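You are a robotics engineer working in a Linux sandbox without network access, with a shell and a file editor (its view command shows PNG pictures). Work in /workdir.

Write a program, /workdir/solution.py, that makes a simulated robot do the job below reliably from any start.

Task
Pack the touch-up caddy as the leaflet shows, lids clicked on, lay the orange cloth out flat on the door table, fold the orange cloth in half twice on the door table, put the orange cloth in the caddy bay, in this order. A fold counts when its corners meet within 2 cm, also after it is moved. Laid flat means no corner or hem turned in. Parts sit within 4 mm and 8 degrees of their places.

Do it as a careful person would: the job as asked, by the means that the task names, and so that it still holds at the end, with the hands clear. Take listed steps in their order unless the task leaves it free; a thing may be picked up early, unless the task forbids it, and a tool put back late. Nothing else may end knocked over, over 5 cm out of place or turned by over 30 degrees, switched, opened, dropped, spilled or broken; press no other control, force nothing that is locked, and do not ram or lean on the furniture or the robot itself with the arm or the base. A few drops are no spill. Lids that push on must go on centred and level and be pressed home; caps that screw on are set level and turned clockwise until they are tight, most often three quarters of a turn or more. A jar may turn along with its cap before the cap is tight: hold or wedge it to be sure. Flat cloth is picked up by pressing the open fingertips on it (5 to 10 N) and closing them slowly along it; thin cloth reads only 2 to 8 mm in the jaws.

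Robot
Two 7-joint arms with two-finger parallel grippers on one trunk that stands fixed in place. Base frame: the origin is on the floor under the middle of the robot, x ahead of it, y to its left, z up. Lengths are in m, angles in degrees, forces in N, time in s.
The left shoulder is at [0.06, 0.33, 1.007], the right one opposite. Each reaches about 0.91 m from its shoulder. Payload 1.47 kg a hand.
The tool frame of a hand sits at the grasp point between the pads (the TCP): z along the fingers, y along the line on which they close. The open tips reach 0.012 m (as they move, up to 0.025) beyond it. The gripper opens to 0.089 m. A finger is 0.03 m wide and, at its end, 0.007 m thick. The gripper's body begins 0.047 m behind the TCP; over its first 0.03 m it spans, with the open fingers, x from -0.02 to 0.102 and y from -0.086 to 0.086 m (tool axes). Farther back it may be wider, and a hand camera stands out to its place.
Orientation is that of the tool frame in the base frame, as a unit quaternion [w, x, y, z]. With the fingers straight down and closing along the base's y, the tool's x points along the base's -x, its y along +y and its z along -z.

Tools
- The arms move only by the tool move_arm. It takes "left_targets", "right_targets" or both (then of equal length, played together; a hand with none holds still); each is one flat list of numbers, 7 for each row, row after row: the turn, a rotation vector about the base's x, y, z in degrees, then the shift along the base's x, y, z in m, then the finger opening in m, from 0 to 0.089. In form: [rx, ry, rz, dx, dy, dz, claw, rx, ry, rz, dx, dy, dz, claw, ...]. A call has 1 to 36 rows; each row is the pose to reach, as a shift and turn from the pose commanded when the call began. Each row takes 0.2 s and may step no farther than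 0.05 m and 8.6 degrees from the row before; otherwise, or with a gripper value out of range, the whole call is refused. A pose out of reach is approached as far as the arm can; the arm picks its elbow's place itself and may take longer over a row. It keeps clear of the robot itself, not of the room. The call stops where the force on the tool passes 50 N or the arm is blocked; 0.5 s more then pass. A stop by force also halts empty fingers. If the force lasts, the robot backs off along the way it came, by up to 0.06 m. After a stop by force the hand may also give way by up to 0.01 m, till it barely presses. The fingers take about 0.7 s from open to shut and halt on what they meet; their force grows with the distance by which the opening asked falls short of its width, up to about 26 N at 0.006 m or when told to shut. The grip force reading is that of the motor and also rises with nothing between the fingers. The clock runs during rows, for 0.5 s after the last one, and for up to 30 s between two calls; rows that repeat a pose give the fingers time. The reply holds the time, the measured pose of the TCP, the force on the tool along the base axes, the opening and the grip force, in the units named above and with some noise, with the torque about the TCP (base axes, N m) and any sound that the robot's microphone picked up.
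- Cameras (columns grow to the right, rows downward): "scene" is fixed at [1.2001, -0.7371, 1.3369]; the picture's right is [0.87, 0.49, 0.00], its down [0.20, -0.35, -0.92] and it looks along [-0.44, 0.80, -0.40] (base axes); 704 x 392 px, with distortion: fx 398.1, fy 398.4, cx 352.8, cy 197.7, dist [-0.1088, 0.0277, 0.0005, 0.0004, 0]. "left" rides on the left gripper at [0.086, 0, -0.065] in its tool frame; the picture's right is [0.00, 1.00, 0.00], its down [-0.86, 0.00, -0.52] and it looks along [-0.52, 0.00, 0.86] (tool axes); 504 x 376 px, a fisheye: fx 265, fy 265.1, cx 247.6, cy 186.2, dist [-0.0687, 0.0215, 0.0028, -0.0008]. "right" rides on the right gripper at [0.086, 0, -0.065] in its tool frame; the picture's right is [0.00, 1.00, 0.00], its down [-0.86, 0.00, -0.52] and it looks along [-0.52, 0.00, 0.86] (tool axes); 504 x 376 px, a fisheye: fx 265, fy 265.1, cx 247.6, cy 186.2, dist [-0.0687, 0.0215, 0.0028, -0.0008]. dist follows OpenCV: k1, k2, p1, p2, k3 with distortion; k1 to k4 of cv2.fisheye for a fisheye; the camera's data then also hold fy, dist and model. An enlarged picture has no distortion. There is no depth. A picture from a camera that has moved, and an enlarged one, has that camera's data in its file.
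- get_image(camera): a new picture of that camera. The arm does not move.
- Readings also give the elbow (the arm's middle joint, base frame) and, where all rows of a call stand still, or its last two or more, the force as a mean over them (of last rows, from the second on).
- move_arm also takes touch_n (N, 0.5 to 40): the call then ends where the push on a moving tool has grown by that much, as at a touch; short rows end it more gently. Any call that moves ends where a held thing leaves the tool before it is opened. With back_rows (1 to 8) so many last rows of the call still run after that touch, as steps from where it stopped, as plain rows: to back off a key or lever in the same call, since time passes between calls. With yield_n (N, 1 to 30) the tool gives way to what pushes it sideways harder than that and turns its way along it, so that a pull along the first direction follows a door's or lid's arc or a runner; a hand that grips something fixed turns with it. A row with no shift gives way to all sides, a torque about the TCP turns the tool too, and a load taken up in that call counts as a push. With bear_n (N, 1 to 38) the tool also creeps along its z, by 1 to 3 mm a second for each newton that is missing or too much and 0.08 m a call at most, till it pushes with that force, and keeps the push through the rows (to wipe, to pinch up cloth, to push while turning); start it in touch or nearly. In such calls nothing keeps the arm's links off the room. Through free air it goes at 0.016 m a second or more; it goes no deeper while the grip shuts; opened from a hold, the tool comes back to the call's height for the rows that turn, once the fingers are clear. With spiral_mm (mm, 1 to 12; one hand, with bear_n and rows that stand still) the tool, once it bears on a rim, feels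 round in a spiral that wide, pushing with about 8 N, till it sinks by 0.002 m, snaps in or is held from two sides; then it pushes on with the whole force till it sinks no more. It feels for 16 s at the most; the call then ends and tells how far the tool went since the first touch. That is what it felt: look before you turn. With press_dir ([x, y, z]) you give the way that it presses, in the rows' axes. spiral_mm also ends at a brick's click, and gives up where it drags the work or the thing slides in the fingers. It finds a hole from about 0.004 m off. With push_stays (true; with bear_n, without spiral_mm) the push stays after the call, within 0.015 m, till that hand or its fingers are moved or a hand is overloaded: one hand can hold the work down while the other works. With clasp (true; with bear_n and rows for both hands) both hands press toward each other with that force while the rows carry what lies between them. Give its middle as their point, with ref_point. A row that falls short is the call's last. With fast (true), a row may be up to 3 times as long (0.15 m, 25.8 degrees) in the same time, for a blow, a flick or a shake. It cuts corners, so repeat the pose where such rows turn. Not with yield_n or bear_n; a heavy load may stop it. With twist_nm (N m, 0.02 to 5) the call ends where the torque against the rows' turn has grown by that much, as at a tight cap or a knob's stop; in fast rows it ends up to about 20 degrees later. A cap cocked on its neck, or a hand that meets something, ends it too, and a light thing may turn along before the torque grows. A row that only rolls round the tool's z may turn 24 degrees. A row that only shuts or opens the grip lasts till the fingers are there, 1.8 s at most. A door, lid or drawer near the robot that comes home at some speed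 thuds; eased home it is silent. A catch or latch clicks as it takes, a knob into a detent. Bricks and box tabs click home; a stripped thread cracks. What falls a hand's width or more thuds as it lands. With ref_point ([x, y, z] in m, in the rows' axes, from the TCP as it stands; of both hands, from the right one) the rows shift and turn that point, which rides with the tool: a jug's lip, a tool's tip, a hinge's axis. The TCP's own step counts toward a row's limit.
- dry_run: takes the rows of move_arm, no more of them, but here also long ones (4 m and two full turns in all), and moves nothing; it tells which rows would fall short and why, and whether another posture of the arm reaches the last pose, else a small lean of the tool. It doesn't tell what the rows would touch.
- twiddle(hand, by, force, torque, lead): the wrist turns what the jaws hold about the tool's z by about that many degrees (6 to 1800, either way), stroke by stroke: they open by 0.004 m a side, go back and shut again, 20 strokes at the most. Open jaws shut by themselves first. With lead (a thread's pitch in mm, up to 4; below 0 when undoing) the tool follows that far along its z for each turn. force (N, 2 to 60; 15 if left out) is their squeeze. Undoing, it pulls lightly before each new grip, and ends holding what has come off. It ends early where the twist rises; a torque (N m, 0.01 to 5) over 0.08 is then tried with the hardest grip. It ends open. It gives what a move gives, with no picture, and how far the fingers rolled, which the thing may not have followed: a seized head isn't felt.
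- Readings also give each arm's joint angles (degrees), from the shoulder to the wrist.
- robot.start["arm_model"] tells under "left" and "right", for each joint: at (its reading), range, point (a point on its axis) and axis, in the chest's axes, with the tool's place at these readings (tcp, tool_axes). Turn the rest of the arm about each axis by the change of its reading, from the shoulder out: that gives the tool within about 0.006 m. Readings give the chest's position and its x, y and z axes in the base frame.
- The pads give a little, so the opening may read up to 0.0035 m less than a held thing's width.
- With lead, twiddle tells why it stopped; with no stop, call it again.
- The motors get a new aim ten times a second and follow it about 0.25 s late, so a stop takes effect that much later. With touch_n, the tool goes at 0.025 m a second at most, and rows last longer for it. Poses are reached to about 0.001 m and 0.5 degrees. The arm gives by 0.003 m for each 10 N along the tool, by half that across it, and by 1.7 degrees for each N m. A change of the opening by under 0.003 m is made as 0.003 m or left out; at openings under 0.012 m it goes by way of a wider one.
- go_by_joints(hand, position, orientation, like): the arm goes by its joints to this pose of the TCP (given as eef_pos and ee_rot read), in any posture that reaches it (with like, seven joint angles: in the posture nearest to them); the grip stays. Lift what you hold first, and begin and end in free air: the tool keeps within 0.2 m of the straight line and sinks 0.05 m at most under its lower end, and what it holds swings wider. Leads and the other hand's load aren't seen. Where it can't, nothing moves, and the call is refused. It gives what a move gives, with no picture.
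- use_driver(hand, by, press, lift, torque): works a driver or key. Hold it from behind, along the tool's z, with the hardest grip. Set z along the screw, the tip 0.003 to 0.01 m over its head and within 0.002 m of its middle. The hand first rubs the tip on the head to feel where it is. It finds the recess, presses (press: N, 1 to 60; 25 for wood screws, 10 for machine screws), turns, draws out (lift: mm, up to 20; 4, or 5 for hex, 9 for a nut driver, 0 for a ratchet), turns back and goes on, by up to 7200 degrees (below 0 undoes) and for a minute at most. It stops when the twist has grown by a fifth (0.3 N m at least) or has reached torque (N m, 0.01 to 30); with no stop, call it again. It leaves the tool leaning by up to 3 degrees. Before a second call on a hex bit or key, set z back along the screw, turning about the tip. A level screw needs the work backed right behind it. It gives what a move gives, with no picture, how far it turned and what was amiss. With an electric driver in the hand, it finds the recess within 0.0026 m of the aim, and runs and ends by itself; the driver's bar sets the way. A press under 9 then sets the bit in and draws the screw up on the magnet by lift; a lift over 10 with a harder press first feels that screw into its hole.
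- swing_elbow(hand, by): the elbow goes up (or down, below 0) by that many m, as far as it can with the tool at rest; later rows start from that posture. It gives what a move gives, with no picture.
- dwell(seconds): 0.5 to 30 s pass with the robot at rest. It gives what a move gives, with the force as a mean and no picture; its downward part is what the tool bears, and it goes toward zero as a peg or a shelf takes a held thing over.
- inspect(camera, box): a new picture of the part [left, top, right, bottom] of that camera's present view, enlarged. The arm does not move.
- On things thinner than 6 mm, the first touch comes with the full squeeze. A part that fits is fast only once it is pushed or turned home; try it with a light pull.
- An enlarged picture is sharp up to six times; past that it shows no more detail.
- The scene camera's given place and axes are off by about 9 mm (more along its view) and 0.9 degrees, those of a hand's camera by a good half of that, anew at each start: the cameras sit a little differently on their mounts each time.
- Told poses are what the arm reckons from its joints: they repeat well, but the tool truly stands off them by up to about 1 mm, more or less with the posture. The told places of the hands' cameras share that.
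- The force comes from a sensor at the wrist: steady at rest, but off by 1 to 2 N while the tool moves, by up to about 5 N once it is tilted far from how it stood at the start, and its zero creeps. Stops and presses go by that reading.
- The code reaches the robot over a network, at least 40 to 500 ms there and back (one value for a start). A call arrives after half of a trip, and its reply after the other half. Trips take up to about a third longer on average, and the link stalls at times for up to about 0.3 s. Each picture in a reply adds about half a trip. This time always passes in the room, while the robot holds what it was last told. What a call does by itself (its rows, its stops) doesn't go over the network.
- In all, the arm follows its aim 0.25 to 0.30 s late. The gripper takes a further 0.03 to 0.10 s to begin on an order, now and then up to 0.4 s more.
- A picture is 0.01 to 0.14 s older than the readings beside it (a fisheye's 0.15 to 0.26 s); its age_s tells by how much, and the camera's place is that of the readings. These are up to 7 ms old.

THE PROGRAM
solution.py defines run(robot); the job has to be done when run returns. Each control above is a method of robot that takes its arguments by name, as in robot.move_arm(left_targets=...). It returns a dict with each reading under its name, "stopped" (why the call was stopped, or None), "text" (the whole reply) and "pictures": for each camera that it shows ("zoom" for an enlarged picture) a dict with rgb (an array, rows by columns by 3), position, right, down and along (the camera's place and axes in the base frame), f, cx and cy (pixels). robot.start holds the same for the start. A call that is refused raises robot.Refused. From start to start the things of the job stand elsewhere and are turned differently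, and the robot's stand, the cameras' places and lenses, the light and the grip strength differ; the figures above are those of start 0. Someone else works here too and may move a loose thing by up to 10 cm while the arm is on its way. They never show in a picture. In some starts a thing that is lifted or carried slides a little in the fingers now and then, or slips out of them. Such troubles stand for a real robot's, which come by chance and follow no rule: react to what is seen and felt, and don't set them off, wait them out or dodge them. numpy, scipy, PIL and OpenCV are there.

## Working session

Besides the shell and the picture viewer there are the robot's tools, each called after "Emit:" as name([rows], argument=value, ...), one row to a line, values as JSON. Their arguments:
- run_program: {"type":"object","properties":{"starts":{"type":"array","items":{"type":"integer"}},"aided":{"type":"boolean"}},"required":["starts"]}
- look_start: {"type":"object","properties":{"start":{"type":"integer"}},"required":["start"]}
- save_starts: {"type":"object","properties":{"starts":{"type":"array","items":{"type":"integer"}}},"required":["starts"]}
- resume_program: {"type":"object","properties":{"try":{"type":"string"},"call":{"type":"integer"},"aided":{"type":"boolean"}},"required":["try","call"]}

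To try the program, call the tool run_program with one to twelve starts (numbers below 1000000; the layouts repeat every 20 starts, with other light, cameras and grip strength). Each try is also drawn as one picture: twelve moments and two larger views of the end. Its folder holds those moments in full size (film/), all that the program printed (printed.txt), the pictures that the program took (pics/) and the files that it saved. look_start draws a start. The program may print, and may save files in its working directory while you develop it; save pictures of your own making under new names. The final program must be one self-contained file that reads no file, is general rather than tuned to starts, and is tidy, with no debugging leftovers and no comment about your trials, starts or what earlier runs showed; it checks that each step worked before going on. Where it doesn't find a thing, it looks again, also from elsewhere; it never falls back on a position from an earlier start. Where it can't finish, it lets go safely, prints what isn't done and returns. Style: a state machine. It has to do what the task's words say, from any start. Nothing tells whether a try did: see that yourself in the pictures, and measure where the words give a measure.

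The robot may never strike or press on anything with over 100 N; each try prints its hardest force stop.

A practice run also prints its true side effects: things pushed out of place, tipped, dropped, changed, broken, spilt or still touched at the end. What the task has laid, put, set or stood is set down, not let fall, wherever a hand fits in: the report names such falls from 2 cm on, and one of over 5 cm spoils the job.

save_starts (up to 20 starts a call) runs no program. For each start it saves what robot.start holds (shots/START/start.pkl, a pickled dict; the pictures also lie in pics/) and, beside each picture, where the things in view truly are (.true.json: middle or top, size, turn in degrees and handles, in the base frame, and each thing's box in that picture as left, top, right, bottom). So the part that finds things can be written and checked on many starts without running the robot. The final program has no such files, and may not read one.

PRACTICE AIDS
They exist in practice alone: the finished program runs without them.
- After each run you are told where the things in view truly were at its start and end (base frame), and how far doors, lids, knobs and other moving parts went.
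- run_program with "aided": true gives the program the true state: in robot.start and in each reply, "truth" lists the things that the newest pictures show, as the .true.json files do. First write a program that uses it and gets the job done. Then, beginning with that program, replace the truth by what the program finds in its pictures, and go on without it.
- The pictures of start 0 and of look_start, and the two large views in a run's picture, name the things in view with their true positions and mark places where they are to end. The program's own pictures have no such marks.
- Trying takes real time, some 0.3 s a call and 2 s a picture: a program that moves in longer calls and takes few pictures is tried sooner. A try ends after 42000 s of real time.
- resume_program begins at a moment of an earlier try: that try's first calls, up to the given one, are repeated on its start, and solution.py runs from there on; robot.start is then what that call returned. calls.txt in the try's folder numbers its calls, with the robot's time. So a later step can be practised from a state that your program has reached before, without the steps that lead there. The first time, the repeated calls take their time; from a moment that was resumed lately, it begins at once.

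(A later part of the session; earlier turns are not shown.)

```bash
cd /workdir; cat dev/e9.py
```

```text
class Lab:
    def __init__(s, robot, rig, eye, wood, k, lf):
        s.robot, s.rig, s.eye, s.wood, s.k = robot, rig, eye, wood, k; s.L, s.R = rig.left, rig.right; s.n = 0
        s.lf = lf; s.wy = s.lf['centre'][1] + 0.035; s.last = 'heap'; s.held = []
    def see(s, centre, half, tag):
        view = s.eye.look(centre, half); o = Outline(Map(view, centre, np.add(half, 0.02)), s.wood); c = tru(s.eye.truth).get('orange cloth')
        C = np.array(c['own_corners']) if c else np.zeros((4, 3))
        print('SEE', s.n, tag, 't', s.rig.reply['time_s'], 'area %.2f' % (o.area / SIDE ** 2), c and (c['lies_open'], c['own_corners']), 'd', (np.array([np.linalg.norm(a - b) for a, b in combinations(C, 2)]) * 1e3).round())
        im = np.clip(o.plan.rgb, 0, 255).astype(np.uint8)[..., ::-1].copy()
        for t in o.tips: cv2.putText(im, '%d' % t.angle, tuple(o.plan.cells(t.xy).astype(int).tolist()), 0, 0.45, (255, 255, 255))
        for q in C: cv2.circle(im, tuple(o.plan.cells(q).astype(int).tolist()), 2, (255, 0, 0), -1)
        cv2.putText(im, '%d %s' % (s.k, tag), (5, im.shape[0] - 8), 0, 0.7, (255, 255, 255))
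        cv2.imwrite('see%02d.png' % s.n, im); s.n += 1; s.true = c
        return o
    def survey(s, tag):
        s.rig.move({s.L: [(*s.eye.pose([0.52, s.wy, 1.36], 0, 26), WIDE)], s.R: [([0.42, s.wy - 0.4, 1.17], tool(0, 30), WIDE)]}, still=1)
        return s.see((0.6, s.wy), (0.22, 0.26), tag)
    def pinch(s, spots, w=0.04, n=8, press=0.0015):
        rig = s.rig; spots = {a: (xy, yaw, a.lean(xy, 0.005, yaw)) for a, (xy, yaw) in spots.items()}
        st = rig.move({a: [(*a.carrying(xy - 0.06 * np.tan(np.radians(t)) * along(yaw), 0.08, yaw, t * along(yaw)), w), a.tip_pose(xy, 0.006, yaw, t, w)] for a, (xy, yaw, t) in spots.items()}, still=1)
        rig.move({a: [a.tip_pose(xy, -press, yaw, t, w)] for a, (xy, yaw, t) in spots.items()}, still=1)
        f0 = np.array([a.force[2] for a in spots]); e = [(a.p - a.tip_pose(xy, 0, yaw, t, w)[0]) * 1e3 for a, (xy, yaw, t) in spots.items()]
        rig.move({a: [(a.p - a.R[:, 2] * (tip_length(c) - tip_length(w)), None, c) for c in np.linspace(w, 0, n + 1)[1:]] for a in spots}, still=2)
        print('  pinch', st, [(np.round(xy, 3).tolist(), round(yaw), int(t)) for xy, yaw, t in spots.values()], 'F', f0, np.array([a.force[2] for a in spots]), np.array(e).round(1).tolist(), 'w', [a.width for a in spots])
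        return min(a.width for a in spots) > 0.0005
    def open_up(s, arms, shift=(0, 0, 0.07)):
        s.rig.move({a: [(None, None, 0.035), (None, None), (a.p + shift, None)] for a in arms})
    def best_tip(s, o, ok=lambda g: True):
        c = []
        for t in o.tips:
            for d in np.arange(0.02, 0.1, 0.005):
                g = t.xy + d * t.inward
                far = np.linalg.norm(t.xy - (np.mean(s.held, 0) if s.held else o.middle))
                if ok(g): c.append((abs(t.angle - 92) + 1000 * d - 400 * far, g)); break
        return min(c, key=lambda c: c[0])[1]
    def first(s, y):
        rig, L, Rr, lf = s.rig, s.L, s.R, s.lf
        U = along(lf['yaw'] - 90); V = np.array([-U[1], U[0]]); O = np.array(lf['centre'][:2])
        for _ in range(3):
            rig.go(L, (*s.eye.pose([0.64, y, 1.3], 0, 30), WIDE), still=1); o = s.see((0.69, y), (0.2, 0.19), 'heap')
            g = s.best_tip(o, lambda g: (g - O) @ U > 0.0965 + 0.035 or (g - O) @ V > 0.21 + 0.075)
            s.pinch({L: (g, 0)})
            rig.go(L, (L.p + [0.01, 0.02, 0.06], None), L.tips_at((0.6, s.wy + 0.32), 0.4, 0, 20)); print('  w', L.width)
            if L.width > 0.0005: break
        def hold(O, U, back=0):
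            R = tool(heading(U), 60); return np.array([*(O - 0.058 * U - 0.126 * np.array([-U[1], U[0]])), TABLE + 0.06]) - back * R[:, 2], R
        Rr.claw = 0.06
        rig.go(Rr, hold(O, U, 0.13), hold(O, U, 0.04), hold(O, U), still=1); rig.go(Rr, (None, None, 0), still=1)
        rig.go(Rr, hold(O + [0.03, 0.015], U), hold(np.array([0.925, O[1] + 0.015]), np.array([1., 0])), step=0.035)
        rig.go(Rr, (None, None, 0.05), (Rr.p - 0.08 * Rr.R[:, 2], None), ([0.55, s.wy - 0.3, 1.15], tool(0, 30)))
        rig.swing(Rr, [0.42, s.wy - 0.4, 1.17], tool(0, 30), [10, -30, 0, 100, 0, 70, 10])
        s.lay_single()
    def lay_single(s):
        L, x = s.L, 0.59
        s.rig.go(L, L.tips_at((x, s.wy + 0.32), 0.38, 0, 15), L.tips_at((x, s.wy - 0.08), 0.03), L.tips_at((x, s.wy - 0.17), 0.008), step=0.04)
        s.open_up([L], (0, -0.01, 0.07)); s.held = [np.array([x, s.wy - 0.17])]; s.last = 'single'
    def single(s, o):
        L = s.L; g = s.best_tip(o, lambda g: g[0] > 0.415); print('  single', g)
        if s.pinch({L: (g, 0)}):
            s.rig.go(L, (L.p + 0.05 * UP, None), L.tips_at((0.59, (g[1] + s.wy) / 2 + 0.1), 0.45, 0, 30), L.tips_at((0.59, s.wy + 0.32), 0.45, 0, 30)); s.lay_single()
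        else: s.open_up([L])
    def hem(s, o):
        best = None
        for a, b in permutations(o.tips, 2):
            rim = o.stretch(a, b); d = np.linalg.norm(a.xy - b.xy); u = unit(b.xy - a.xy); bow = abs(cross(u, rim - a.xy)).max()
            if 0.22 < d < SIDE + 0.02 and len(rim) < 360:
                cost = abs(d - 0.3) / 0.025 + bow / 0.015 + max(min(a.angle, b.angle) - 100, 0) / 5 + max(max(a.angle, b.angle) - 105, 0) / 20 + 0.8 * abs(u[0])
                if best is None or cost < best[0]: best = cost, a.xy, b.xy
        return best or (99, None, None)
    def corners(s, a, b):
        u = unit(b - a); n = np.array([-u[1], u[0]]); return a + 0.016 * u + 0.008 * n, b - 0.016 * u + 0.008 * n
    def choose(s, o):
        if o.area > 0.7 * SIDE ** 2:
            F = o.frame(); gaps = o.gaps(); tips = o.nearest(F); c = []
            for i in range(4):
                a, b = tips[i - 1], tips[i]; was = sum(np.linalg.norm(t - h) < 0.05 for t in (a, b) for h in s.held)
                c.append((max(gaps[i - 1], gaps[i]) + 0.002 * was + 0.04 * abs(unit(b - a)[0]), a, b))
            return 'square', s.corners(*min(c, key=lambda c: c[0])[1:])
        cost, a, b = s.hem(o); e = o.ends(); span = np.linalg.norm(e[1] - e[0]); print('  hem %.1f' % cost, a, b, 'span %.3f' % span)
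        if cost < (7 if s.last == 'diagonal' else 2.2) and s.last != 'hem': return 'hem', s.corners(a, b)
        if span > 0.36 and s.last != 'diagonal': u = unit(e[1] - e[0]); return 'diagonal', (e[0] + 0.018 * u, e[1] - 0.018 * u)
        return 'single', None
    def both(s, c, phi, h, lean=0.0, to=0.0):
        return {a: a.carrying(np.asarray(c) + sg * s.D / 2 * along(phi), h, phi + s.yaws[a], lean * along(to)) for a, sg in ((s.L, 1), (s.R, -1))}
    def run(s, gs, **kw): return s.rig.move({a: [g[a] for g in gs] for a in (s.L, s.R)}, **kw)
    def hang(s, o, kind, a, b):
        rig, L, Rr = s.rig, s.L, s.R
        if (a - b) @ (0.25, 1) < 0: a, b = b, a
        phi = heading(a - b); yaw = phi - 90; side = 1 if (o.middle - a) @ along(yaw) > -0.02 else -1
        def best(arm, xy):
            ys = sorted((y for y in yaw + np.array([0, 15, -15, 30, -30, 45, -45, 60, -60, 75, -75]) if arm.lean(xy, 0.005, y) <= 32), key=lambda y: abs(y - yaw) + 2 * max(arm.lean(xy, 0, y) - 16, 0))
            return ys and (xy, ys[0])
        sp = {L: best(L, a), Rr: best(Rr, b)}
        if not all(sp.values()) or min(a[0], b[0]) < 0.405: print('  out of reach', a, b); return s.single(o)
        if not s.pinch(sp): s.open_up([L, Rr]); return
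        s.D = np.linalg.norm(a - b) - 0.012; s.yaws = {L: -90, Rr: -90}; H = 0.26 if kind == 'diagonal' else 0.335; m = (a + b) / 2
        top = np.array([0.69 if side > 0 else 0.5, s.wy])
        st = s.run([{arm: (arm.p + 0.04 * UP, None) for arm in (L, Rr)}, s.both((m + top) / 2, (phi + 90) / 2, H * 0.6, 10), s.both(top, 90, H, 20)], still=1)
        y0 = L.p[1] - Rr.p[1]; e = (0.43 - s.D) / 2
        st2 = rig.move({L: [(L.p + [0, e, 0], None)], Rr: [(Rr.p - [0, e, 0], None)]}, step=0.02, touch_n=2)
        s.D += L.p[1] - Rr.p[1] - y0 - 0.004; print('  side', side, 'taut', st, bool(st2), round(s.D, 3), L.width, Rr.width, L.force, Rr.force)
        length = 0.305 if s.D < 0.32 else 0.24
        x0, x1 = (0.78, 0.45) if side > 0 else (0.425, 0.75)
        if length < 0.3: x0, x1 = (0.75, 0.48) if side > 0 else (0.44, 0.70)
        g = lambda x, h: s.both((x, s.wy), 90, h, 10)
        st = s.run([g(x0, length + 0.025)] * 5 + [g(x0 - side * 0.012, length - 0.005), g(x1 + side * 0.035, 0.022), g(x1, 0.016 if s.v // 4 == 1 else 0.006)], step=0.04)
        print('  laid', st, L.width, Rr.width, L.force, Rr.force)
        s.held = [np.array([x1, s.wy + sg * s.D / 2]) for sg in (1, -1)]; s.last = kind
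        if s.v // 4 == 0 or kind == 'diagonal': s.open_up([L, Rr], (-0.015 * side, 0, 0.07))
        elif s.v // 4 == 1: rig.move({a: [(None, None, 0.06), (None, None), (a.p + [-0.01 * side, 0, 0.06], None)] for a in (L, Rr)})
        else:
            P = {a: a.tips_at(xy, -0.0005, 0, 0, 0.012) for a, xy in zip((L, Rr), s.held)}
            rig.move({a: [P[a]] for a in P}, still=1); f = L.force, Rr.force
            rig.move({a: [(P[a][0] + [0, sg * 0.006, 0], None, 0.012), (P[a][0] + [0, sg * 0.05, 0], None)] for a, sg in ((L, 1), (Rr, -1))}, step=0.007); print('  squeegee', f, L.force, Rr.force)
            rig.move({a: [(a.p + 0.06 * UP, None)] for a in P})
    def flatten(s, limit=7):
        for n in range(limit + 1):
            o = s.survey(s.last)
            if o.area > 0.7 * SIDE ** 2:
                F = o.frame(); print('  gaps', o.gaps() * 1e3, np.linalg.norm(F - np.roll(F, 1, 0), axis=1))
                if o.area > 0.93 * SIDE ** 2 and o.gaps().max() < (0.012 if s.last != 'square' else 0.021): return o
            if n == limit: return None
            kind, spots = s.choose(o)
            if kind == 'single': s.single(o)
            else: s.hang(o, kind, *spots)
    def midline_fold(s, a, b, yaws, phi1, end, to, length, lean, tag, **pinch):
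        rig, L, Rr = s.rig, s.L, s.R; phi = heading(a - b); s.yaws = dict(zip((L, Rr), yaws)); s.D = np.linalg.norm(a - b) - 0.001
        if not s.pinch({L: (a, phi + yaws[0]), Rr: (b, phi + yaws[1])}, **pinch): s.open_up([L, Rr]); return
        m = (a + b) / 2; d = along(to); start = np.array(end) - (length + 0.035) * d; H = length + 0.025
        st = s.run([s.both(m, phi, 0.03), s.both(m, phi, H)] + [s.both(m + (start - m) * f, phi + (phi1 - phi) * f, H) for f in (1 / 3, 2 / 3, 1)], step=0.03, still=3)
        print('  up', st, L.width, Rr.width, L.force, Rr.force); s.robot.inspect(camera='scene', box=[250, 60, 560, 300])
        st = s.run([s.both(start + 0.012 * d, phi1, length - 0.01), s.both(end - 0.04 * d, phi1, 0.025, lean, to + 180), s.both(end, phi1, 0.01, lean, to + 180)], step=0.025)
        print('  ', tag, st, L.width, Rr.width, L.force, Rr.force)
        D3 = at(d, 0)
        rig.move({a: [(a.p + 0.006 * D3, None, 0.012), (a.p + 0.012 * D3, None, 0.02), (a.p + 0.03 * D3 + 0.008 * UP, None), (a.p + 0.04 * D3 + 0.07 * UP, None)] for a in (L, Rr)})
    def fold1(s, o):
        F = o.frame(); mids = o.nearest((F + np.roll(F, -1, 0)) / 2); i = mids[:, 1].argmax(); a, b = mids[i], mids[i - 2]; u = unit(a - b)
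        c = np.array([0.58, s.wy - 0.035])
        s.midline_fold(a - 0.013 * u, b + 0.013 * u, (0, 0), 35, c + 0.068 * along(125), 125, 0.14, (30, 15)[s.v % 2], 'fold1')
    def fold2(s, o, **pinch):
        F = o.frame(); mids = o.nearest((F + np.roll(F, -1, 0)) / 2); i = (mids @ along(125)).argmax(); a, b = mids[i], mids[i - 2]; u = unit(a - b)
        s.midline_fold(a - 0.012 * u, b + 0.012 * u, (0, -180), 90, np.array([0.5, s.wy]), 180, 0.14, 25, 'fold2', **pinch)
    def shift(s, o, across, press):
        rig, L = s.rig, s.L; F = o.frame(); mids = o.nearest((F + np.roll(F, -1, 0)) / 2); i = mids[:, 0].argmin(); u = unit(mids[i - 2] - mids[i]); yaw = heading(u) + 90 * across
        s.pinch({L: (mids[i] + (0.014 if across else 0.012) * u, yaw)}, press=press)
        y = s.wy + 0.1; g = lambda x, h, lean=0: L.carrying(np.array([x, y]), h, 90 * across, np.array([lean, 0]))
        rig.go(L, (L.p + [0.02, 0, 0.06], None), g(0.63, 0.175), step=0.03, still=3); s.robot.inspect(camera='scene', box=[250, 60, 560, 300])
        rig.go(L, g(0.62, 0.135), g(0.49, 0.03, 25), g(0.46, 0.012, 25), step=0.025); print('  shift', across, L.width)
        rig.go(L, (L.p - [0.006, 0, 0], None, 0.014), (L.p - [0.012, 0, 0], None, 0.028), (L.p + [-0.03, 0, 0.01], None), (L.p + [-0.035, 0, 0.07], None))

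ORDER = [0, 1, 3, 4, 6, 7, 8, 9, 11, 13, 16, 18]
def run(robot):
    k = layout(robot); print('layout', k); rig, eye = begin(robot); pk = Packing(rig, eye); pk.find_caddy()
    print('wood', pk.wood.tolist(), 'mount', eye.mount.tolist())
    s = Lab(robot, rig, eye, pk.wood, k, tru(robot.start['truth'])['leaflet']); s.v = ORDER.index(k); s.first(pk.rack[1] - 0.31)
    o = s.flatten()
    if o is None: return
    s.fold1(o); o = s.survey('fold1')
    s.fold2(o, **[dict(), dict(press=0.005), dict(press=0.010, w=0.05)][s.v % 3]); o = s.survey('fold2')
    s.shift(o, s.v // 2 % 2, 0.004); s.survey('shift')
```

```bash
cd /workdir; cat dev/vis.py; cat dev/rows.py; cat dev/sheet.py
```

```text
# ---------------------------------------------------------------- pictures

class View:
    """An enlarged (undistorted) picture of a hand camera, corrected for how the camera sits on its mount."""

    def __init__(self, picture, mount):
        axes = Rot.from_matrix(np.stack([picture['right'], picture['down'], picture['along']], 1)).as_matrix()
        self.picture = picture
        self.position = picture['position'] + axes @ mount[:3]
        self.axes = axes @ Rot.from_rotvec(mount[3:]).as_matrix()
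        self.middle = np.array([picture['cx'], picture['cy']])

    def pixels(self, points):
        d = (points - self.position) @ self.axes
        return self.middle + self.picture['f'] * d[..., :2] / np.maximum(d[..., 2:], 1e-3)

    def points(self, pixels, z):
        rays = at((pixels - self.middle) / self.picture['f'], 1.0) @ self.axes.T
        return (self.position + rays * ((z - self.position[2]) / rays[..., 2])[..., None])[..., :2]

    def colours(self, points):
        """Colours at a two-dimensional array of points; black outside the picture."""
        return cv2.remap(self.picture['rgb'].astype(np.float32), self.pixels(points).astype(np.float32), None, cv2.INTER_LINEAR)


class Map:
    """A view redrawn on a level plane: rows run along -x, columns along -y."""

    def __init__(self, view, centre, half, z=TABLE, cell=0.001):
        self.cell, self.origin = cell, np.asarray(centre[:2]) + half
        rows, columns = np.indices(np.round(2 * np.broadcast_to(half, 2) / cell).astype(int))
        self.grid = self.xy(np.dstack([columns, rows]))
        self.rgb = view.colours(at(self.grid, z))
        self.seen = cv2.erode((self.rgb.max(2) > 0).astype(np.uint8), np.ones((7, 7), np.uint8)) > 0

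    def xy(self, cells):
        return self.origin - np.asarray(cells, float)[..., ::-1] * self.cell

    def cells(self, xy):
        return ((self.origin - np.asarray(xy)[..., :2]) / self.cell)[..., ::-1]


def tints(rgb):
    """Log ratios red/green and green/blue, and log brightness."""
    red, green, blue = np.moveaxis(np.log(rgb + 4), -1, 0)
    return np.stack([red - green, green - blue, green], -1)


class Eye:
    """The left hand's camera."""

    def __init__(self, rig):
        self.rig, self.arm, self.mount = rig, rig.left, np.zeros(6)

    def pose(self, position, yaw=0.0, tilt=31.0):
        R = tool(yaw, tilt)
        return np.asarray(position) - R @ CAMERA_PLACE, R

    def look(self, centre, half, z=TABLE):
        """Enlarges the part of the picture that shows this patch."""
        patch = at(np.asarray(centre[:2]) + np.array([(a, b) for a in (-1, 0, 1) for b in (-1, 0, 1)]) * half, z)
        d = ((patch - self.arm.p) @ self.arm.R - CAMERA_PLACE) @ CAMERA_AXES
        lens = self.rig.robot.start['pictures']['left']
        size = np.array(lens['rgb'].shape[1::-1])
        angle = np.arccos(unit(d)[:, 2:])
        pixels = [lens['cx'], lens['cy']] + lens['f'] * unit(d[:, :2]) * angle * (1 + lens['dist'][0] * angle ** 2)
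        low, high = np.clip(pixels.min(0) - 6, 0, size - 40), np.clip(pixels.max(0) + 6, 40, size)
        reply = self.rig.robot.inspect(camera='left', box=[int(v) for v in (*low, *high)])
        self.truth = reply.get('truth')
        return View(reply['pictures']['zoom'], self.mount)


# ---------------------------------------------------------------- the caddy

RACK_TOP, BAY_FLOOR = 0.904, 0.885
PITCH = 0.07
SLOT_X, STRIP_X, MARKER_Y = 0.045, 0.0295, 0.035
BAY_MIDDLE, BAY_HALF = np.array([-0.1245, 0.0]), np.array([0.0995, 0.11])


def circle(centre, radius, count):
    normals = along(np.arange(count) * 360 / count + 5)
    return np.hstack([centre + radius * normals, normals])


def rectangle(centre, half):
    rows = []
    for axis in (0, 1):
        normal, side = np.eye(2)[axis], np.eye(2)[1 - axis] * half
        for sign in (-1, 1):
            rows += [[*(centre + sign * normal * half + s * side), *(sign * normal)] for s in np.linspace(-0.7, 0.7, 2 + int(half[1 - axis] / 0.004))]
    return np.array(rows)


COLUMNS = -PITCH, 0.0, PITCH
RACK_RIMS = np.vstack([circle([0, y], 0.01825, 32) for y in COLUMNS] + [circle([0, MARKER_Y], 0.0076, 16)]
                      + [rectangle([SLOT_X, y], [0.008, 0.025]) for y in COLUMNS]
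                      + [rectangle([STRIP_X, y], [0.0045, 0.025]) for y in COLUMNS])


def placed(pose, xy):
    """Points of a thing's own frame in the base frame; pose is (x, y, yaw)."""
    return pose[:2] + turned(xy, pose[2])


def spot_rack(view, centre, half):
    """Rough pose of the rack, by its pattern of dark holes, or None."""
    plan = Map(view, centre, half, RACK_TOP, 0.002)
    light = cv2.GaussianBlur(tints(plan.rgb)[..., 2], (0, 0), 1)
    offsets = -0.002 * np.moveaxis(np.indices((141, 141)) - 70, 0, -1)
    best = 0.6, None
    for yaw in range(-45, 46, 3):
        x, y = np.moveaxis(turned(offsets, -yaw), -1, 0)
        dark = (np.hypot(x, wrap(y, PITCH)) < 0.018) | (np.hypot(x, y - MARKER_Y) < 0.008)
        area = (abs(x) < 0.023) & (abs(y) < 0.104)
        pattern = np.where(area, dark[area].mean() - dark, 0).astype(np.float32)
        weights = area.astype(np.float32) / area.sum()
        spread = cv2.filter2D(light ** 2, -1, weights) - cv2.filter2D(light, -1, weights) ** 2
        match = cv2.filter2D(light, -1, pattern / area.sum()) / np.sqrt(np.maximum(spread, 0.01)) / pattern[area].std()
        if match.max() > best[0]:
            best = match.max(), np.array([*plan.grid.reshape(-1, 2)[match.argmax()], yaw])
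    return best[1]


def find_edges(view, rims, pose, z, reach):
    """Pixels of the strongest edges across the rims (rows of point and normal), and which of them were found."""
    steps = np.arange(-reach, reach, 0.0001)
    points = at(placed(pose, rims[:, None, :2] + steps[:, None] * rims[:, None, 2:]), z)
    colours = view.colours(points)
    strength = np.linalg.norm(gaussian_filter1d(colours, 3, axis=1, order=1), axis=2)
    best = strength.argmax(1)
    found = (best > 0) & (best < len(steps) - 1) & (strength.max(1) > 0.6) & (colours.max(2).min(1) > 0)
    return view.pixels(points[np.arange(len(best)), best]), found


def fit_rims(pictures, mount, rims, pose, z, reaches, free_mount=False):
    """Fits the pose of rims at height z, and on request the camera's mount, to the pictures. Also gives the share of the rims that agree."""
    spread = np.repeat([0.004, 0.008], 3)

    def views(guess):
        return [View(picture, guess[3:] * spread if free_mount else mount) for picture in pictures]

    def misses(guess):
        gaps = [((turned(view.points(pixels, z) - guess[:2], -guess[2]) - rims[:, :2]) * rims[:, 2:]).sum(1)[found]
                for view, (pixels, found) in zip(views(guess), edges)]
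        return np.concatenate([*gaps, 0.0003 * guess[3:], [1e-5 * (guess[2] - pose[2])]]) / 0.0003

    fitted = np.r_[pose, mount / spread] if free_mount else np.array(pose, float)
    for reach in reaches:
        edges = [find_edges(view, rims, fitted[:3], z, reach) for view in views(fitted)]
        fitted = least_squares(misses, fitted, loss='cauchy', f_scale=reach / 0.001, x_scale='jac', max_nfev=40).x
    agreeing = (abs(misses(fitted)) < 2.5).sum() / len(rims) / len(pictures)
    return fitted[:3], fitted[3:] * spread if free_mount else mount, agreeing
import sys,glob
from PIL import Image
run=sys.argv[1]; w=int(sys.argv[2]); sel=sys.argv[3]; starts=sys.argv[4:]
rows=[eval('sorted(glob.glob("runs/%s_start%s/see*.png"))[%s]'%(run,s,sel)) for s in starts]
h=int(w*480/560); W=Image.new('RGB',(w*max(map(len,rows)),h*len(rows)))
for i,r in enumerate(rows):
    for j,f in enumerate(r): W.paste(Image.open(f).convert('RGB').resize((w,h),Image.LANCZOS),(j*w,i*h))
W.save('tmp/z.png')
import sys,glob
from PIL import Image, ImageDraw
def sheet(fs,out='/workdir/tmp/z.png',cols=3,w=504,h=None):
    ims=[Image.open(f).convert('RGB') for f in fs]
    ims=[im.resize((w,int(im.height*w/im.width)),Image.LANCZOS) if im.width!=w else im for im in ims]
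    rows=[ims[i:i+cols] for i in range(0,len(ims),cols)]
    H=sum(max(i.height for i in r) for r in rows)
    W=Image.new('RGB',(w*min(cols,len(ims)),H)); y=0;k=0
    for r in rows:
        for j,im in enumerate(r):
            W.paste(im,(j*w,y)); ImageDraw.Draw(W).text((j*w+3,y+2),fs[k].split('/')[-1][:-4],fill=(255,255,0)); k+=1
        y+=max(i.height for i in r)
    W.save(out)
if __name__=='__main__':
    cols=int(sys.argv[1]); w=int(sys.argv[2]); sheet(sys.argv[3:],cols=cols,w=w)
```

```bash
cd /workdir; cat dev/pack.py dev/job_pack.py
```

```text
# ---------------------------------------------------------------- the parts

# The least and the greatest tints of each shade, against those of the bare wood.
SHADES = {'white': ((-0.22, -0.3, 0.15), (-0.14, -0.21, 0.9)), 'sage': ((-0.46, 0.0, -0.3), (-0.33, 0.08, 0.25)),
          'walnut': ((0.15, -0.03, -0.9), (0.28, 0.18, -0.35)), 'black': ((-0.22, -0.32, -1.8), (-0.11, -0.19, -0.35))}
PAINTS = 'white', 'sage', 'walnut'


@dataclass(frozen=True)
class Kind:
    name: str
    length: float
    width: float
    height: float
    grip: float      # height of the fingertips over the part's foot
    mouth: float     # z of the foot as it enters its seat
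    entered: float   # z of the foot when it is surely in
    home: float      # z of the foot when it is home

    @property
    def round(self):
        return self.length == self.width

    def rims(self):
        return circle(0, self.width / 2, 36) if self.round else rectangle(np.zeros(2), [self.width / 2, self.length / 2])

    def depth(self, xy):
        """How far points of the part's own frame lie inside its outline."""
        if self.round:
            return self.width / 2 - np.linalg.norm(xy, axis=-1)
        return (np.array([self.width, self.length]) / 2 - abs(xy)).min(-1)


STICK = Kind('stick', 0.048, 0.014, 0.014, 0.0045, RACK_TOP, 0.902, 0.898)
JAR = Kind('jar', 0.035, 0.035, 0.043, 0.0215, RACK_TOP, 0.896, BAY_FLOOR)
LID = Kind('lid', 0.037, 0.037, 0.012, 0.002, 0.928, 0.925, 0.920)
MARKER = Kind('marker', 0.015, 0.015, 0.072, 0.053, RACK_TOP, 0.896, BAY_FLOOR)
JAR_NECK = circle(0, 0.0163, 36)


@dataclass(eq=False)
class Part:
    kind: Kind
    colour: str
    pose: np.ndarray
    foot: float

    @property
    def top(self):
        return self.foot + self.kind.height

    def cloud(self):
        rim = self.kind.rims()[:, :2]
        if not self.kind.round:
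            rim = np.vstack([rim, np.array([(a, b) for a in (-0.5, 0.5) for b in (-0.5, 0.5)]) * [self.kind.width, self.kind.length]])
        return np.vstack([at(placed(self.pose, rim), z) for z in np.arange(self.top, self.foot, -0.005)])


def own(pose, xy):
    return turned(np.asarray(xy)[..., :2] - pose[:2], -pose[2])


def ground(rack, xy):
    """Height of what a loose part stands on."""
    x, y = own(rack, xy)
    if abs(y) > 0.116 or not -0.23 < x < 0.06:
        return TABLE
    return BAY_FLOOR if x < -0.025 else RACK_TOP


def wood_tint(view, rack):
    spots = np.array([[(x, y) for x in np.linspace(-0.22, 0.05, 40)] for y in np.linspace(-0.14, 0.14, 40)])
    colours = view.colours(at(placed(rack, spots), BAY_FLOOR)).reshape(-1, 3)
    return np.median(tints(colours[colours[:, 0] > 30]), 0)


def likeness(rgb, wood, colour):
    """From 0 to 1: how well pixels match a shade."""
    tint = tints(rgb) - wood
    miss = (tint - np.clip(tint, *SHADES[colour])) / (0.07, 0.1, 0.25)
    return 1 / (1 + (miss ** 2).sum(-1) ** 2).astype(np.float32)


def spot_part(view, wood, kind, colour, centre, half, z, known=()):
    """Pose of the best match for the top of such a part, at height z within the patch and not on a known part, or None."""
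    plan = Map(view, centre, np.add(half, 0.032), z, 0.002)
    like = likeness(plan.rgb, wood, colour)
    if kind is JAR:
        white = likeness(plan.rgb, wood, 'white')
        like = (like >= np.max([likeness(plan.rgb, wood, paint) for paint in PAINTS], 0)).astype(np.float32)
    free = (abs(plan.grid - centre[:2]) < half).all(-1)
    pixels = view.pixels(at(plan.grid, z))
    for part in known:
        free &= part.kind.depth(own(part.pose, view.points(pixels, part.top))) < -0.003
    offsets = -plan.cell * np.moveaxis(np.indices((33, 33)) - 16, 0, -1)

    def mean(image, area):
        return cv2.filter2D(image, -1, area.astype(np.float32) / area.sum())

    best = 0.52, None
    for yaw in [0] if kind.round else range(-90, 90, 6):
        depth = kind.depth(turned(offsets, -yaw))
        around = abs(depth + 0.004) < 0.002
        if kind is JAR:
            score = np.minimum(mean(like, depth > 0.01), mean(white, abs(depth - 0.0027) < 0.001)) - 0.7 * mean(white, around)
        else:
            score = mean(like, depth > 0.001) - mean(like, around)
        score = np.where(free, score, 0)
        if score.max() > best[0]:
            best = score.max(), np.array([*plan.grid.reshape(-1, 2)[score.argmax()], yaw])
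    spot_part.score = best[0]
    return best[1]


def measure_part(view, mount, part):
    """Exact pose of a part from a view straight above it."""
    return fit_rims([view.picture], mount, JAR_NECK if part.kind is JAR else part.kind.rims(), part.pose, part.top, (0.003, 0.0015))[0]


def read_strips(view, wood, rack):
    """The paint that the colour strip of each column asks for."""
    spots = np.array([[(STRIP_X, y + d) for d in np.linspace(-0.015, 0.015, 9)] for y in COLUMNS])
    colours = view.colours(at(placed(rack, spots), RACK_TOP))
    return max(permutations(PAINTS), key=lambda paints: sum(likeness(c, wood, paint).mean() for c, paint in zip(colours, paints)))


# ---------------------------------------------------------------- how to take a part

@dataclass
class Transfer:
    part: Part
    turn: float       # of the tool against the part
    tilt: float
    shift: float      # of the fingers along the tool's x
    span: float       # of the part between the fingers
    take_yaw: float = 0.0   # of the tool
    leave_yaw: float = 0.0
    room: float = -1.0
    merit: float = -np.inf

    @property
    def opening(self):
        return self.span + (0.014 if self.part.kind.round else 0.007)

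    def hand(self, xy, foot, yaw):
        R = tool(yaw, self.tilt)
        tips = at(xy[:2] + self.shift * along(yaw), foot + self.part.kind.grip + HALF_FINGER * R[2, 0])
        return tips - tip_length(self.span) * R[:, 2], R


def caddy_cloud(rack):
    walls = [BAY_MIDDLE + (BAY_HALF + grown) * np.array(side) for grown in (0, 0.006)
             for s in np.linspace(-1, 1, 60) for side in ((s, -1), (s, 1), (-1, s), (1, s))]
    walls += [(x, y) for x in np.arange(-0.025, 0.061, 0.003) for y in (-0.116, 0.116)]
    walls += [(0.06, y) for y in np.arange(-0.116, 0.116, 0.003)]
    return np.vstack([at(placed(rack, walls), z) for z in (RACK_TOP, RACK_TOP - 0.008)])


def clearance(p, R, opening, cloud):
    """Least distance from the hand to the points; below zero where it would hit them."""
    x, y, z = ((cloud - p) @ R).T
    behind = tip_length(opening) - z
    fingers = np.max([abs(x) - 0.015, abs(y) - opening / 2 - 0.0075 - 0.5 * np.clip(behind, 0, 0.055), -behind], 0)
    body = np.max([abs(x - 0.04) - 0.065, abs(y) - 0.086, z + 0.047], 0)
    wrist = np.max([abs(x) - 0.05, abs(y) - 0.086, z + 0.075], 0)
    return min(fingers.min(), body.min(), wrist.min())


def near(cloud, xy, radius):
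    return np.vstack([cloud[np.linalg.norm(cloud[:, :2] - xy[:2], axis=1) < radius], np.zeros(3)])


def plan_transfer(arm, part, goal, cloud):
    """The grasp that has room around the fingers and lets the arm reach both the part and its goal (x, y, yaw)."""
    kind, cloud = part.kind, near(cloud, part.pose, 0.16)
    best = Transfer(part, 0, 0, 0, 0)

    def yaws(way, pose, foot):
        options = np.arange(-75.0, 106, 15) if kind.round else [wrap(pose[2] + way.turn, 180) + k for k in (0, 180)]
        return [yaw for yaw in options if -75 <= yaw <= 115 and arm.reaches(*way.hand(pose, foot, yaw))]

    for turn, span in [(0, kind.length)] if kind.round else [(0, kind.length), (90, kind.width)]:
        for tilt, shift in product(range(0, 40, 3), [0.0] if kind.round else np.arange(-0.012, 0.0181, 0.003)):
            way = Transfer(part, turn, tilt, shift, span)
            cost = 0.06 * abs(shift - (0 if kind.round else 0.0003 * tilt)) + 3e-5 * tilt
            enough = 0.006 if kind.round else 0.002
            leave_yaws = yaws(way, goal, kind.home) if enough - cost > best.merit else []
            for yaw in yaws(way, part.pose, part.foot) if leave_yaws else []:
                room = clearance(*way.hand(part.pose, part.foot, yaw), way.opening, cloud)
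                merit = min(room, enough) - cost - 5e-6 * abs(yaw - 10)
                if merit > best.merit:
                    best = Transfer(part, turn, tilt, shift, span, yaw, min(leave_yaws, key=lambda y: abs(y - 10)), room, merit)
    return best


def plan_nudge(arm, part, goal, cloud):
    """How to slide a hemmed-in part under the shut fingertips to where it can be taken: (hand pose, shift), or None."""
    cloud = near(cloud, part.pose, 0.19)
    presses = []
    for yaw, offset in product(range(-45, 91, 15), product((-0.005, 0, 0.005), repeat=2)):
        lean = arm.lean(part.pose[:2] + 0.02 * along(yaw), part.top - TABLE, yaw)
        if lean < 36:
            spot = part.pose[:2] + offset + min(0.0015 * lean, HALF_FINGER - 0.002) * along(yaw)
            pose = arm.tip_pose(spot, part.top - TABLE, yaw, lean, 0)
            presses.append((min(clearance(*pose, 0, cloud), 0.002) - 0.1 * np.linalg.norm(offset) - 3e-5 * lean, pose))
    pose = max(presses, key=lambda press: press[0])[1] if presses else None
    low = cloud[cloud[:, 2] > part.foot]
    for distance in (0.015, 0.03) if presses else ():
        choices = []
        for shift in distance * along(np.arange(0, 360, 30)):
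            depths = [part.kind.depth(own(part.pose, low[:, :2] - s * shift)).max(initial=-1) for s in (0, 0.5, 1)]
            if max(depths[1:]) < min(depths[0], -0.004) + 0.001 and arm.reaches(pose[0] + at(shift, 0), pose[1]):
                way = plan_transfer(arm, Part(part.kind, part.colour, part.pose + at(shift, 0), part.foot), goal, cloud)
                choices.append((way.merit - 0.1 * depths[2], way.room, shift))
        if choices and max(choices, key=lambda choice: choice[0])[1] > 0.002:
            return pose, at(max(choices, key=lambda choice: choice[0])[2], 0)
    return None


# ---------------------------------------------------------------- the job, as states that each return the next one

@dataclass(eq=False)
class Seat:
    kind: Kind
    colour: str
    spot: np.ndarray   # in the rack's frame
    tries: int = 0
    filled: bool = False


class Packing:
    """The states that find the caddy and pack it."""

    PECKS = np.vstack([np.zeros((1, 2)), 0.0008 * along([90, 270, 0, 180]), 0.0014 * along([45, 225, 135, 315])])

    def __init__(self, rig, eye):
        self.rig, self.eye, self.arm = rig, eye, rig.left
        self.rack = self.wood = self.seat = self.way = self.held = None
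        self.seats, self.loose = [], []
        self.vain_looks = 0

    def goal(self, seat):
        return np.array([*placed(self.rack, seat.spot), self.rack[2]])

    def seated(self):
        return [Part(s.kind, s.colour, self.goal(s), s.kind.home) for s in self.seats if s.filled]

    def obstacles(self, but=None):
        return np.vstack([caddy_cloud(self.rack)] + [part.cloud() for part in self.seated() + self.loose if part is not but])

    def look_down(self, xy, half, z, yaw=10.0):
        """A close view from straight above a spot."""
        self.rig.go(self.arm, (at(self.arm.p, max(self.arm.p[2], 1.0)), None), (*self.eye.pose(at(xy, 1.11), yaw, 28), 0.07), still=1)
        return self.eye.look(xy, half, z)

    def refit_rack(self, view, reaches):
        rack, _, agreeing = fit_rims([view.picture], self.eye.mount, RACK_RIMS, self.rack, RACK_TOP, reaches)
        print('   rack', (rack - self.rack) * [1e3, 1e3, 1], round(agreeing, 2))
        if agreeing > 0.4:
            self.rack = rack
        return agreeing > 0.4

    def find_caddy(self):
        for y in (0.6, 0.35, 0.75, 0.1):
            self.rig.go(self.arm, self.eye.pose([0.55, y, 1.33], 0, 28), still=1)
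            view = self.eye.look((0.62, y), (0.2, 0.3))
            self.rack = spot_rack(view, (0.62, y), (0.22, 0.35))
            if self.rack is not None and self.calibrate(view):
                return self.survey_parts
        raise Trouble('the caddy was not found')

    def calibrate(self, far_view):
        """Finds the camera's mount and the rack's pose from views at several turns, and lists the seats."""
        pictures = [far_view.picture]
        for y, yaw in ((0.06, 0), (0.0, 75), (0.0, -40), (-0.06, 0)):
            self.rig.go(self.arm, self.eye.pose(at(placed(self.rack, (0.02, y)), 1.11), self.rack[2] + yaw, 25), still=2)
            pictures.append(self.eye.look(placed(self.rack, (0.018, 0)), (0.05, 0.12), RACK_TOP).picture)
        rack, mount, agreeing = fit_rims(pictures, np.zeros(6), RACK_RIMS, self.rack, RACK_TOP, (0.008, 0.005, 0.003, 0.0015, 0.001), True)
        print('rack', rack, mount, agreeing)
        if agreeing < 0.7:
            return False
        self.rack, self.eye.mount = rack, mount
        view = View(far_view.picture, mount)
        self.wood = wood_tint(view, rack)
        columns = list(zip(read_strips(view, self.wood, rack), COLUMNS))
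        self.seats = ([Seat(STICK, paint, np.array([SLOT_X, y])) for paint, y in columns] + [Seat(JAR, paint, np.array([0, y])) for paint, y in columns]
                      + [Seat(LID, 'black', np.array([0, y])) for y in COLUMNS] + [Seat(MARKER, 'walnut', np.array([0, MARKER_Y]))])
        return True

    def survey_parts(self):
        """Lists the loose parts in and around the caddy; each look that misses a part is made from another side."""
        side = (0.0, 0.12, -0.12)[self.vain_looks % 3]
        middle = placed(self.rack, (-0.09, side))
        self.rig.go(self.arm, (at(self.arm.p, max(self.arm.p[2], 1.02)), None), (*self.eye.pose(at(middle - (0.02, 0), 1.29), 0, 25), WIDE), still=1)
        view = self.eye.look(middle, 0.2)
        rough = spot_rack(view, middle, 0.25) if not self.refit_rack(view, (0.003, 0.0015)) else None
        if rough is not None:
            self.rack = rough
            self.refit_rack(view, (0.004, 0.002))
        marks = [Part(STICK, '', at(placed(self.rack, (STRIP_X, y)), self.rack[2]), RACK_TOP - STICK.height) for y in COLUMNS]
        marks += [Part(MARKER, '', at(placed(self.rack, (0, MARKER_Y)), 0), RACK_TOP - MARKER.height)] + self.seated()
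        self.loose = []
        for seat in sorted((s for s in self.seats if not s.filled), key=lambda s: -s.kind.width):
            z = BAY_FLOOR + seat.kind.height
            pose = spot_part(view, self.wood, seat.kind, seat.colour, middle, 0.2, z, marks + self.loose)
            if pose is not None:
                foot = ground(self.rack, pose)
                pose[:2] = view.points(view.pixels(at(pose, z)), foot + seat.kind.height)
                self.loose.append(Part(seat.kind, seat.colour, pose, foot))
        print('loose', [(p.kind.name, p.colour, np.round(p.pose, 3).tolist()) for p in self.loose])
        self.seat = None
        return self.check_rack

    def check_rack(self):
        """Measures the rack from close by, and sees whether the part just let go sits in its seat."""
        seat = self.seat
        view = self.look_down(self.goal(seat) if seat else placed(self.rack, (0.02, 0)), (0.07, 0.19), RACK_TOP)
        steady = self.refit_rack(view, (0.002, 0.001))
        if seat:
            top = seat.kind.home + seat.kind.height
            view = self.eye.look(self.goal(seat), 0.045, top)
            pose = spot_part(view, self.wood, seat.kind, seat.colour, self.goal(seat), 0.006, top)
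            if pose is not None:
                pose = measure_part(view, self.eye.mount, Part(seat.kind, seat.colour, pose, seat.kind.home))
                print('   seated', (own(self.rack, pose) - seat.spot) * 1e3, wrap(pose[2] - self.rack[2], 180))
                straight = seat.kind.round or abs(wrap(pose[2] - self.rack[2], 180)) < 4
                seat.filled = straight and np.linalg.norm(own(self.rack, pose) - seat.spot) < 0.002
            if not (seat.filled and steady):
                return self.survey_parts
            if seat.kind is JAR:
                lid = next(s for s in self.seats if s.kind is LID and abs(s.spot[1] - seat.spot[1]) < 0.01)
                lid.spot = own(self.rack, pose)
        return self.choose_part

    def choose_part(self):
        """Of the leaflet's present step, takes the part that is easiest to get at."""
        waiting = [s for s in self.seats if not s.filled and s.tries < 6]
        if not waiting:
            return None
        step = [s for s in waiting if s.kind is waiting[0].kind]
        choices = [(plan_transfer(self.arm, part, self.goal(seat), self.obstacles(part)), seat)
                   for seat in step for part in self.loose if part.kind is seat.kind and part.colour == seat.colour]
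        if not choices:
            self.vain_looks += 1
            step[0].tries += 2
            return self.survey_parts
        self.way, self.seat = max(choices, key=lambda choice: choice[0].merit)
        self.seat.tries += 1
        return self.take_part

    def take_part(self):
        rig, arm, part = self.rig, self.arm, self.way.part
        print('==', part.kind.name, part.colour, rig.reply['time_s'])
        view = self.look_down(part.pose, 0.05, part.top, self.way.take_yaw)
        pose = spot_part(view, self.wood, part.kind, part.colour, part.pose, 0.008, part.top)
        if pose is None:
            print('   GONE')
            return self.survey_parts
        part.pose = pose
        part.pose = measure_part(view, self.eye.mount, part)
        self.way = way = plan_transfer(arm, part, self.goal(self.seat), self.obstacles(part))
        print('   at', part.pose, 'room %.4f' % way.room, way.turn, way.tilt, round(way.shift, 3), way.take_yaw, true_near(self.eye.truth, part.pose))
        if way.room < 0.001:
            return self.nudge_part
        p, R = way.hand(part.pose, part.foot, way.take_yaw)
        over = p + (part.kind.height - part.kind.grip + 0.008) * UP
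        rig.go(arm, (at(p, max(over[2], 0.995)), R, way.opening), (over, R))
        blocked = rig.go(arm, (p, R), step=0.005, touch_n=4) or arm.p[2] > p[2] + 0.002
        if not blocked:
            rig.go(arm, (None, None, way.span - 0.008))
        print('   held', blocked, arm.width, (arm.p - p) * 1e3, arm.force)
        if blocked or abs(arm.width - way.span) > 0.002:
            rig.go(arm, (None, None, way.opening), (arm.p + 0.03 * UP, None))
            return self.survey_parts
        self.held = (at(part.pose, part.foot) - arm.p) @ arm.R * (1, 0, 1), arm.R
        return self.seat_part

    def holding(self, xy, z, yaw):
        """Hand pose that has the held part's foot there."""
        foot, taken = self.held
        R = Rot.from_euler('z', yaw - 90 - heading(taken[:, 1]), degrees=True).as_matrix() @ taken
        return at(xy, z) - R @ foot, R

    def foot(self):
        return self.arm.p + self.arm.R @ self.held[0]

    def carry(self, xy, z, yaw):
        """Takes the held part to just over a spot, no higher than the things on the way ask for. False if it was lost."""
        start, cloud = self.foot(), self.obstacles(self.way.part)
        passed = np.vstack([near(cloud, spot, 0.05) for spot in np.linspace(start[:2], xy[:2], 10)])
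        high = max(passed[:, 2].max(), z, start[2]) + 0.011
        stopped = self.rig.go(self.arm, (self.arm.p + (high - start[2]) * UP, None), self.holding(xy, high, yaw), self.holding(xy, z + 0.011, yaw), step=0.035)
        if stopped: print('   CARRY', stopped, self.arm.width)
        return not stopped and abs(self.arm.width - self.way.span) < 0.002

    def seat_part(self):
        """Lowers the part into its seat; where it lands on the rim, it is lifted and tried a little aside."""
        rig, arm, kind, goal = self.rig, self.arm, self.seat.kind, self.goal(self.seat)
        if not self.carry(goal, kind.mouth, self.way.leave_yaw):
            return self.put_back
        bottom = kind.mouth - 0.004 if kind is STICK else kind.home
        for peck in self.PECKS:
            aim = goal[:2] + turned(peck, goal[2])
            e0 = self.foot() - at(aim, kind.mouth)
            rig.go(arm, (arm.p + at(aim, kind.mouth + 0.002) - self.foot(), None), step=0.005, touch_n=3)
            e1 = self.foot() - at(aim, kind.mouth)
            rig.go(arm, (arm.p + at(aim, bottom) - self.foot(), None), step=0.004, touch_n=3)
            print('   peck', peck * 1e3, e0 * 1e3, e1 * 1e3, (self.foot() - at(aim, kind.mouth)) * 1e3, arm.width, heard(rig))
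            if abs(arm.width - self.way.span) > 0.002:
                break
            if self.foot()[2] < kind.entered:
                self.loose.remove(self.way.part)
                return self.press_lid if kind is LID else self.let_go
            rig.go(arm, (arm.p + 0.002 * UP, None))
        return self.put_back

    def press_lid(self):
        rig, arm = self.rig, self.arm
        rig.go(arm, (None, None), still=3, bear_n=36, press_dir=[0, 0, -1])
        print('   press', (self.foot()[2] - LID.mouth) * 1e3, arm.force, rig.reply.get('left_mean force'), heard(rig))
        clicked = 'click' in rig.reply['text']
        rig.go(arm, (None, None, self.way.opening), (None, None), (arm.p + 0.025 * UP, None))
        if not clicked:
            tilt, yaw = self.way.tilt, self.way.leave_yaw
            p, R = arm.tip_pose(self.goal(self.seat)[:2] + min(0.002 * tilt, HALF_FINGER) * along(yaw), LID.home + LID.height - TABLE, yaw, tilt, 0.012)
            rig.go(arm, (p + 0.015 * UP, R, 0.012), (p + 0.006 * UP, R))
            rig.go(arm, (p - 0.009 * UP, R), step=0.002, still=1)
            print('   thumb', (arm.p - p) * 1e3, arm.force, heard(rig))
            rig.go(arm, (arm.p + 0.03 * UP, None))
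        return self.check_rack

    def let_go(self):
        self.rig.go(self.arm, (None, None, self.way.opening), (None, None), (self.arm.p + 0.03 * UP, None))
        return self.check_rack

    def put_back(self):
        """Sets a part that would not go in down where it came from, so that it can be taken afresh."""
        rig, arm, part = self.rig, self.arm, self.way.part
        print('   PUT BACK', arm.width)
        if arm.width > self.way.span - 0.005 and self.carry(part.pose, part.foot, self.way.take_yaw):
            rig.go(arm, (arm.p - 0.016 * UP, None), step=0.004, touch_n=3)
        rig.go(arm, (None, None, self.way.opening), (None, None), (arm.p + 0.03 * UP, None))
        return self.survey_parts

    def nudge_part(self):
        """Slides a part that the fingers cannot get around into the open."""
        rig, arm, part = self.rig, self.arm, self.way.part
        nudge = plan_nudge(arm, part, self.goal(self.seat), self.obstacles(part))
        if nudge:
            (p, R), shift = nudge
            rig.go(arm, (at(p, 0.995), R, 0), (p + 0.012 * UP, R))
            rig.go(arm, (p - 0.003 * UP, R), step=0.004, touch_n=2)
            print('   nudge', shift, (arm.p - p) * 1e3, arm.force)
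            rig.go(arm, (arm.p + shift, None), step=0.005, bear_n=2.5, press_dir=[0, 0, -1])
            print('   nudged', (arm.p - p) * 1e3, arm.force)
            rig.go(arm, (arm.p + 0.03 * UP, None))
        return self.survey_parts
```

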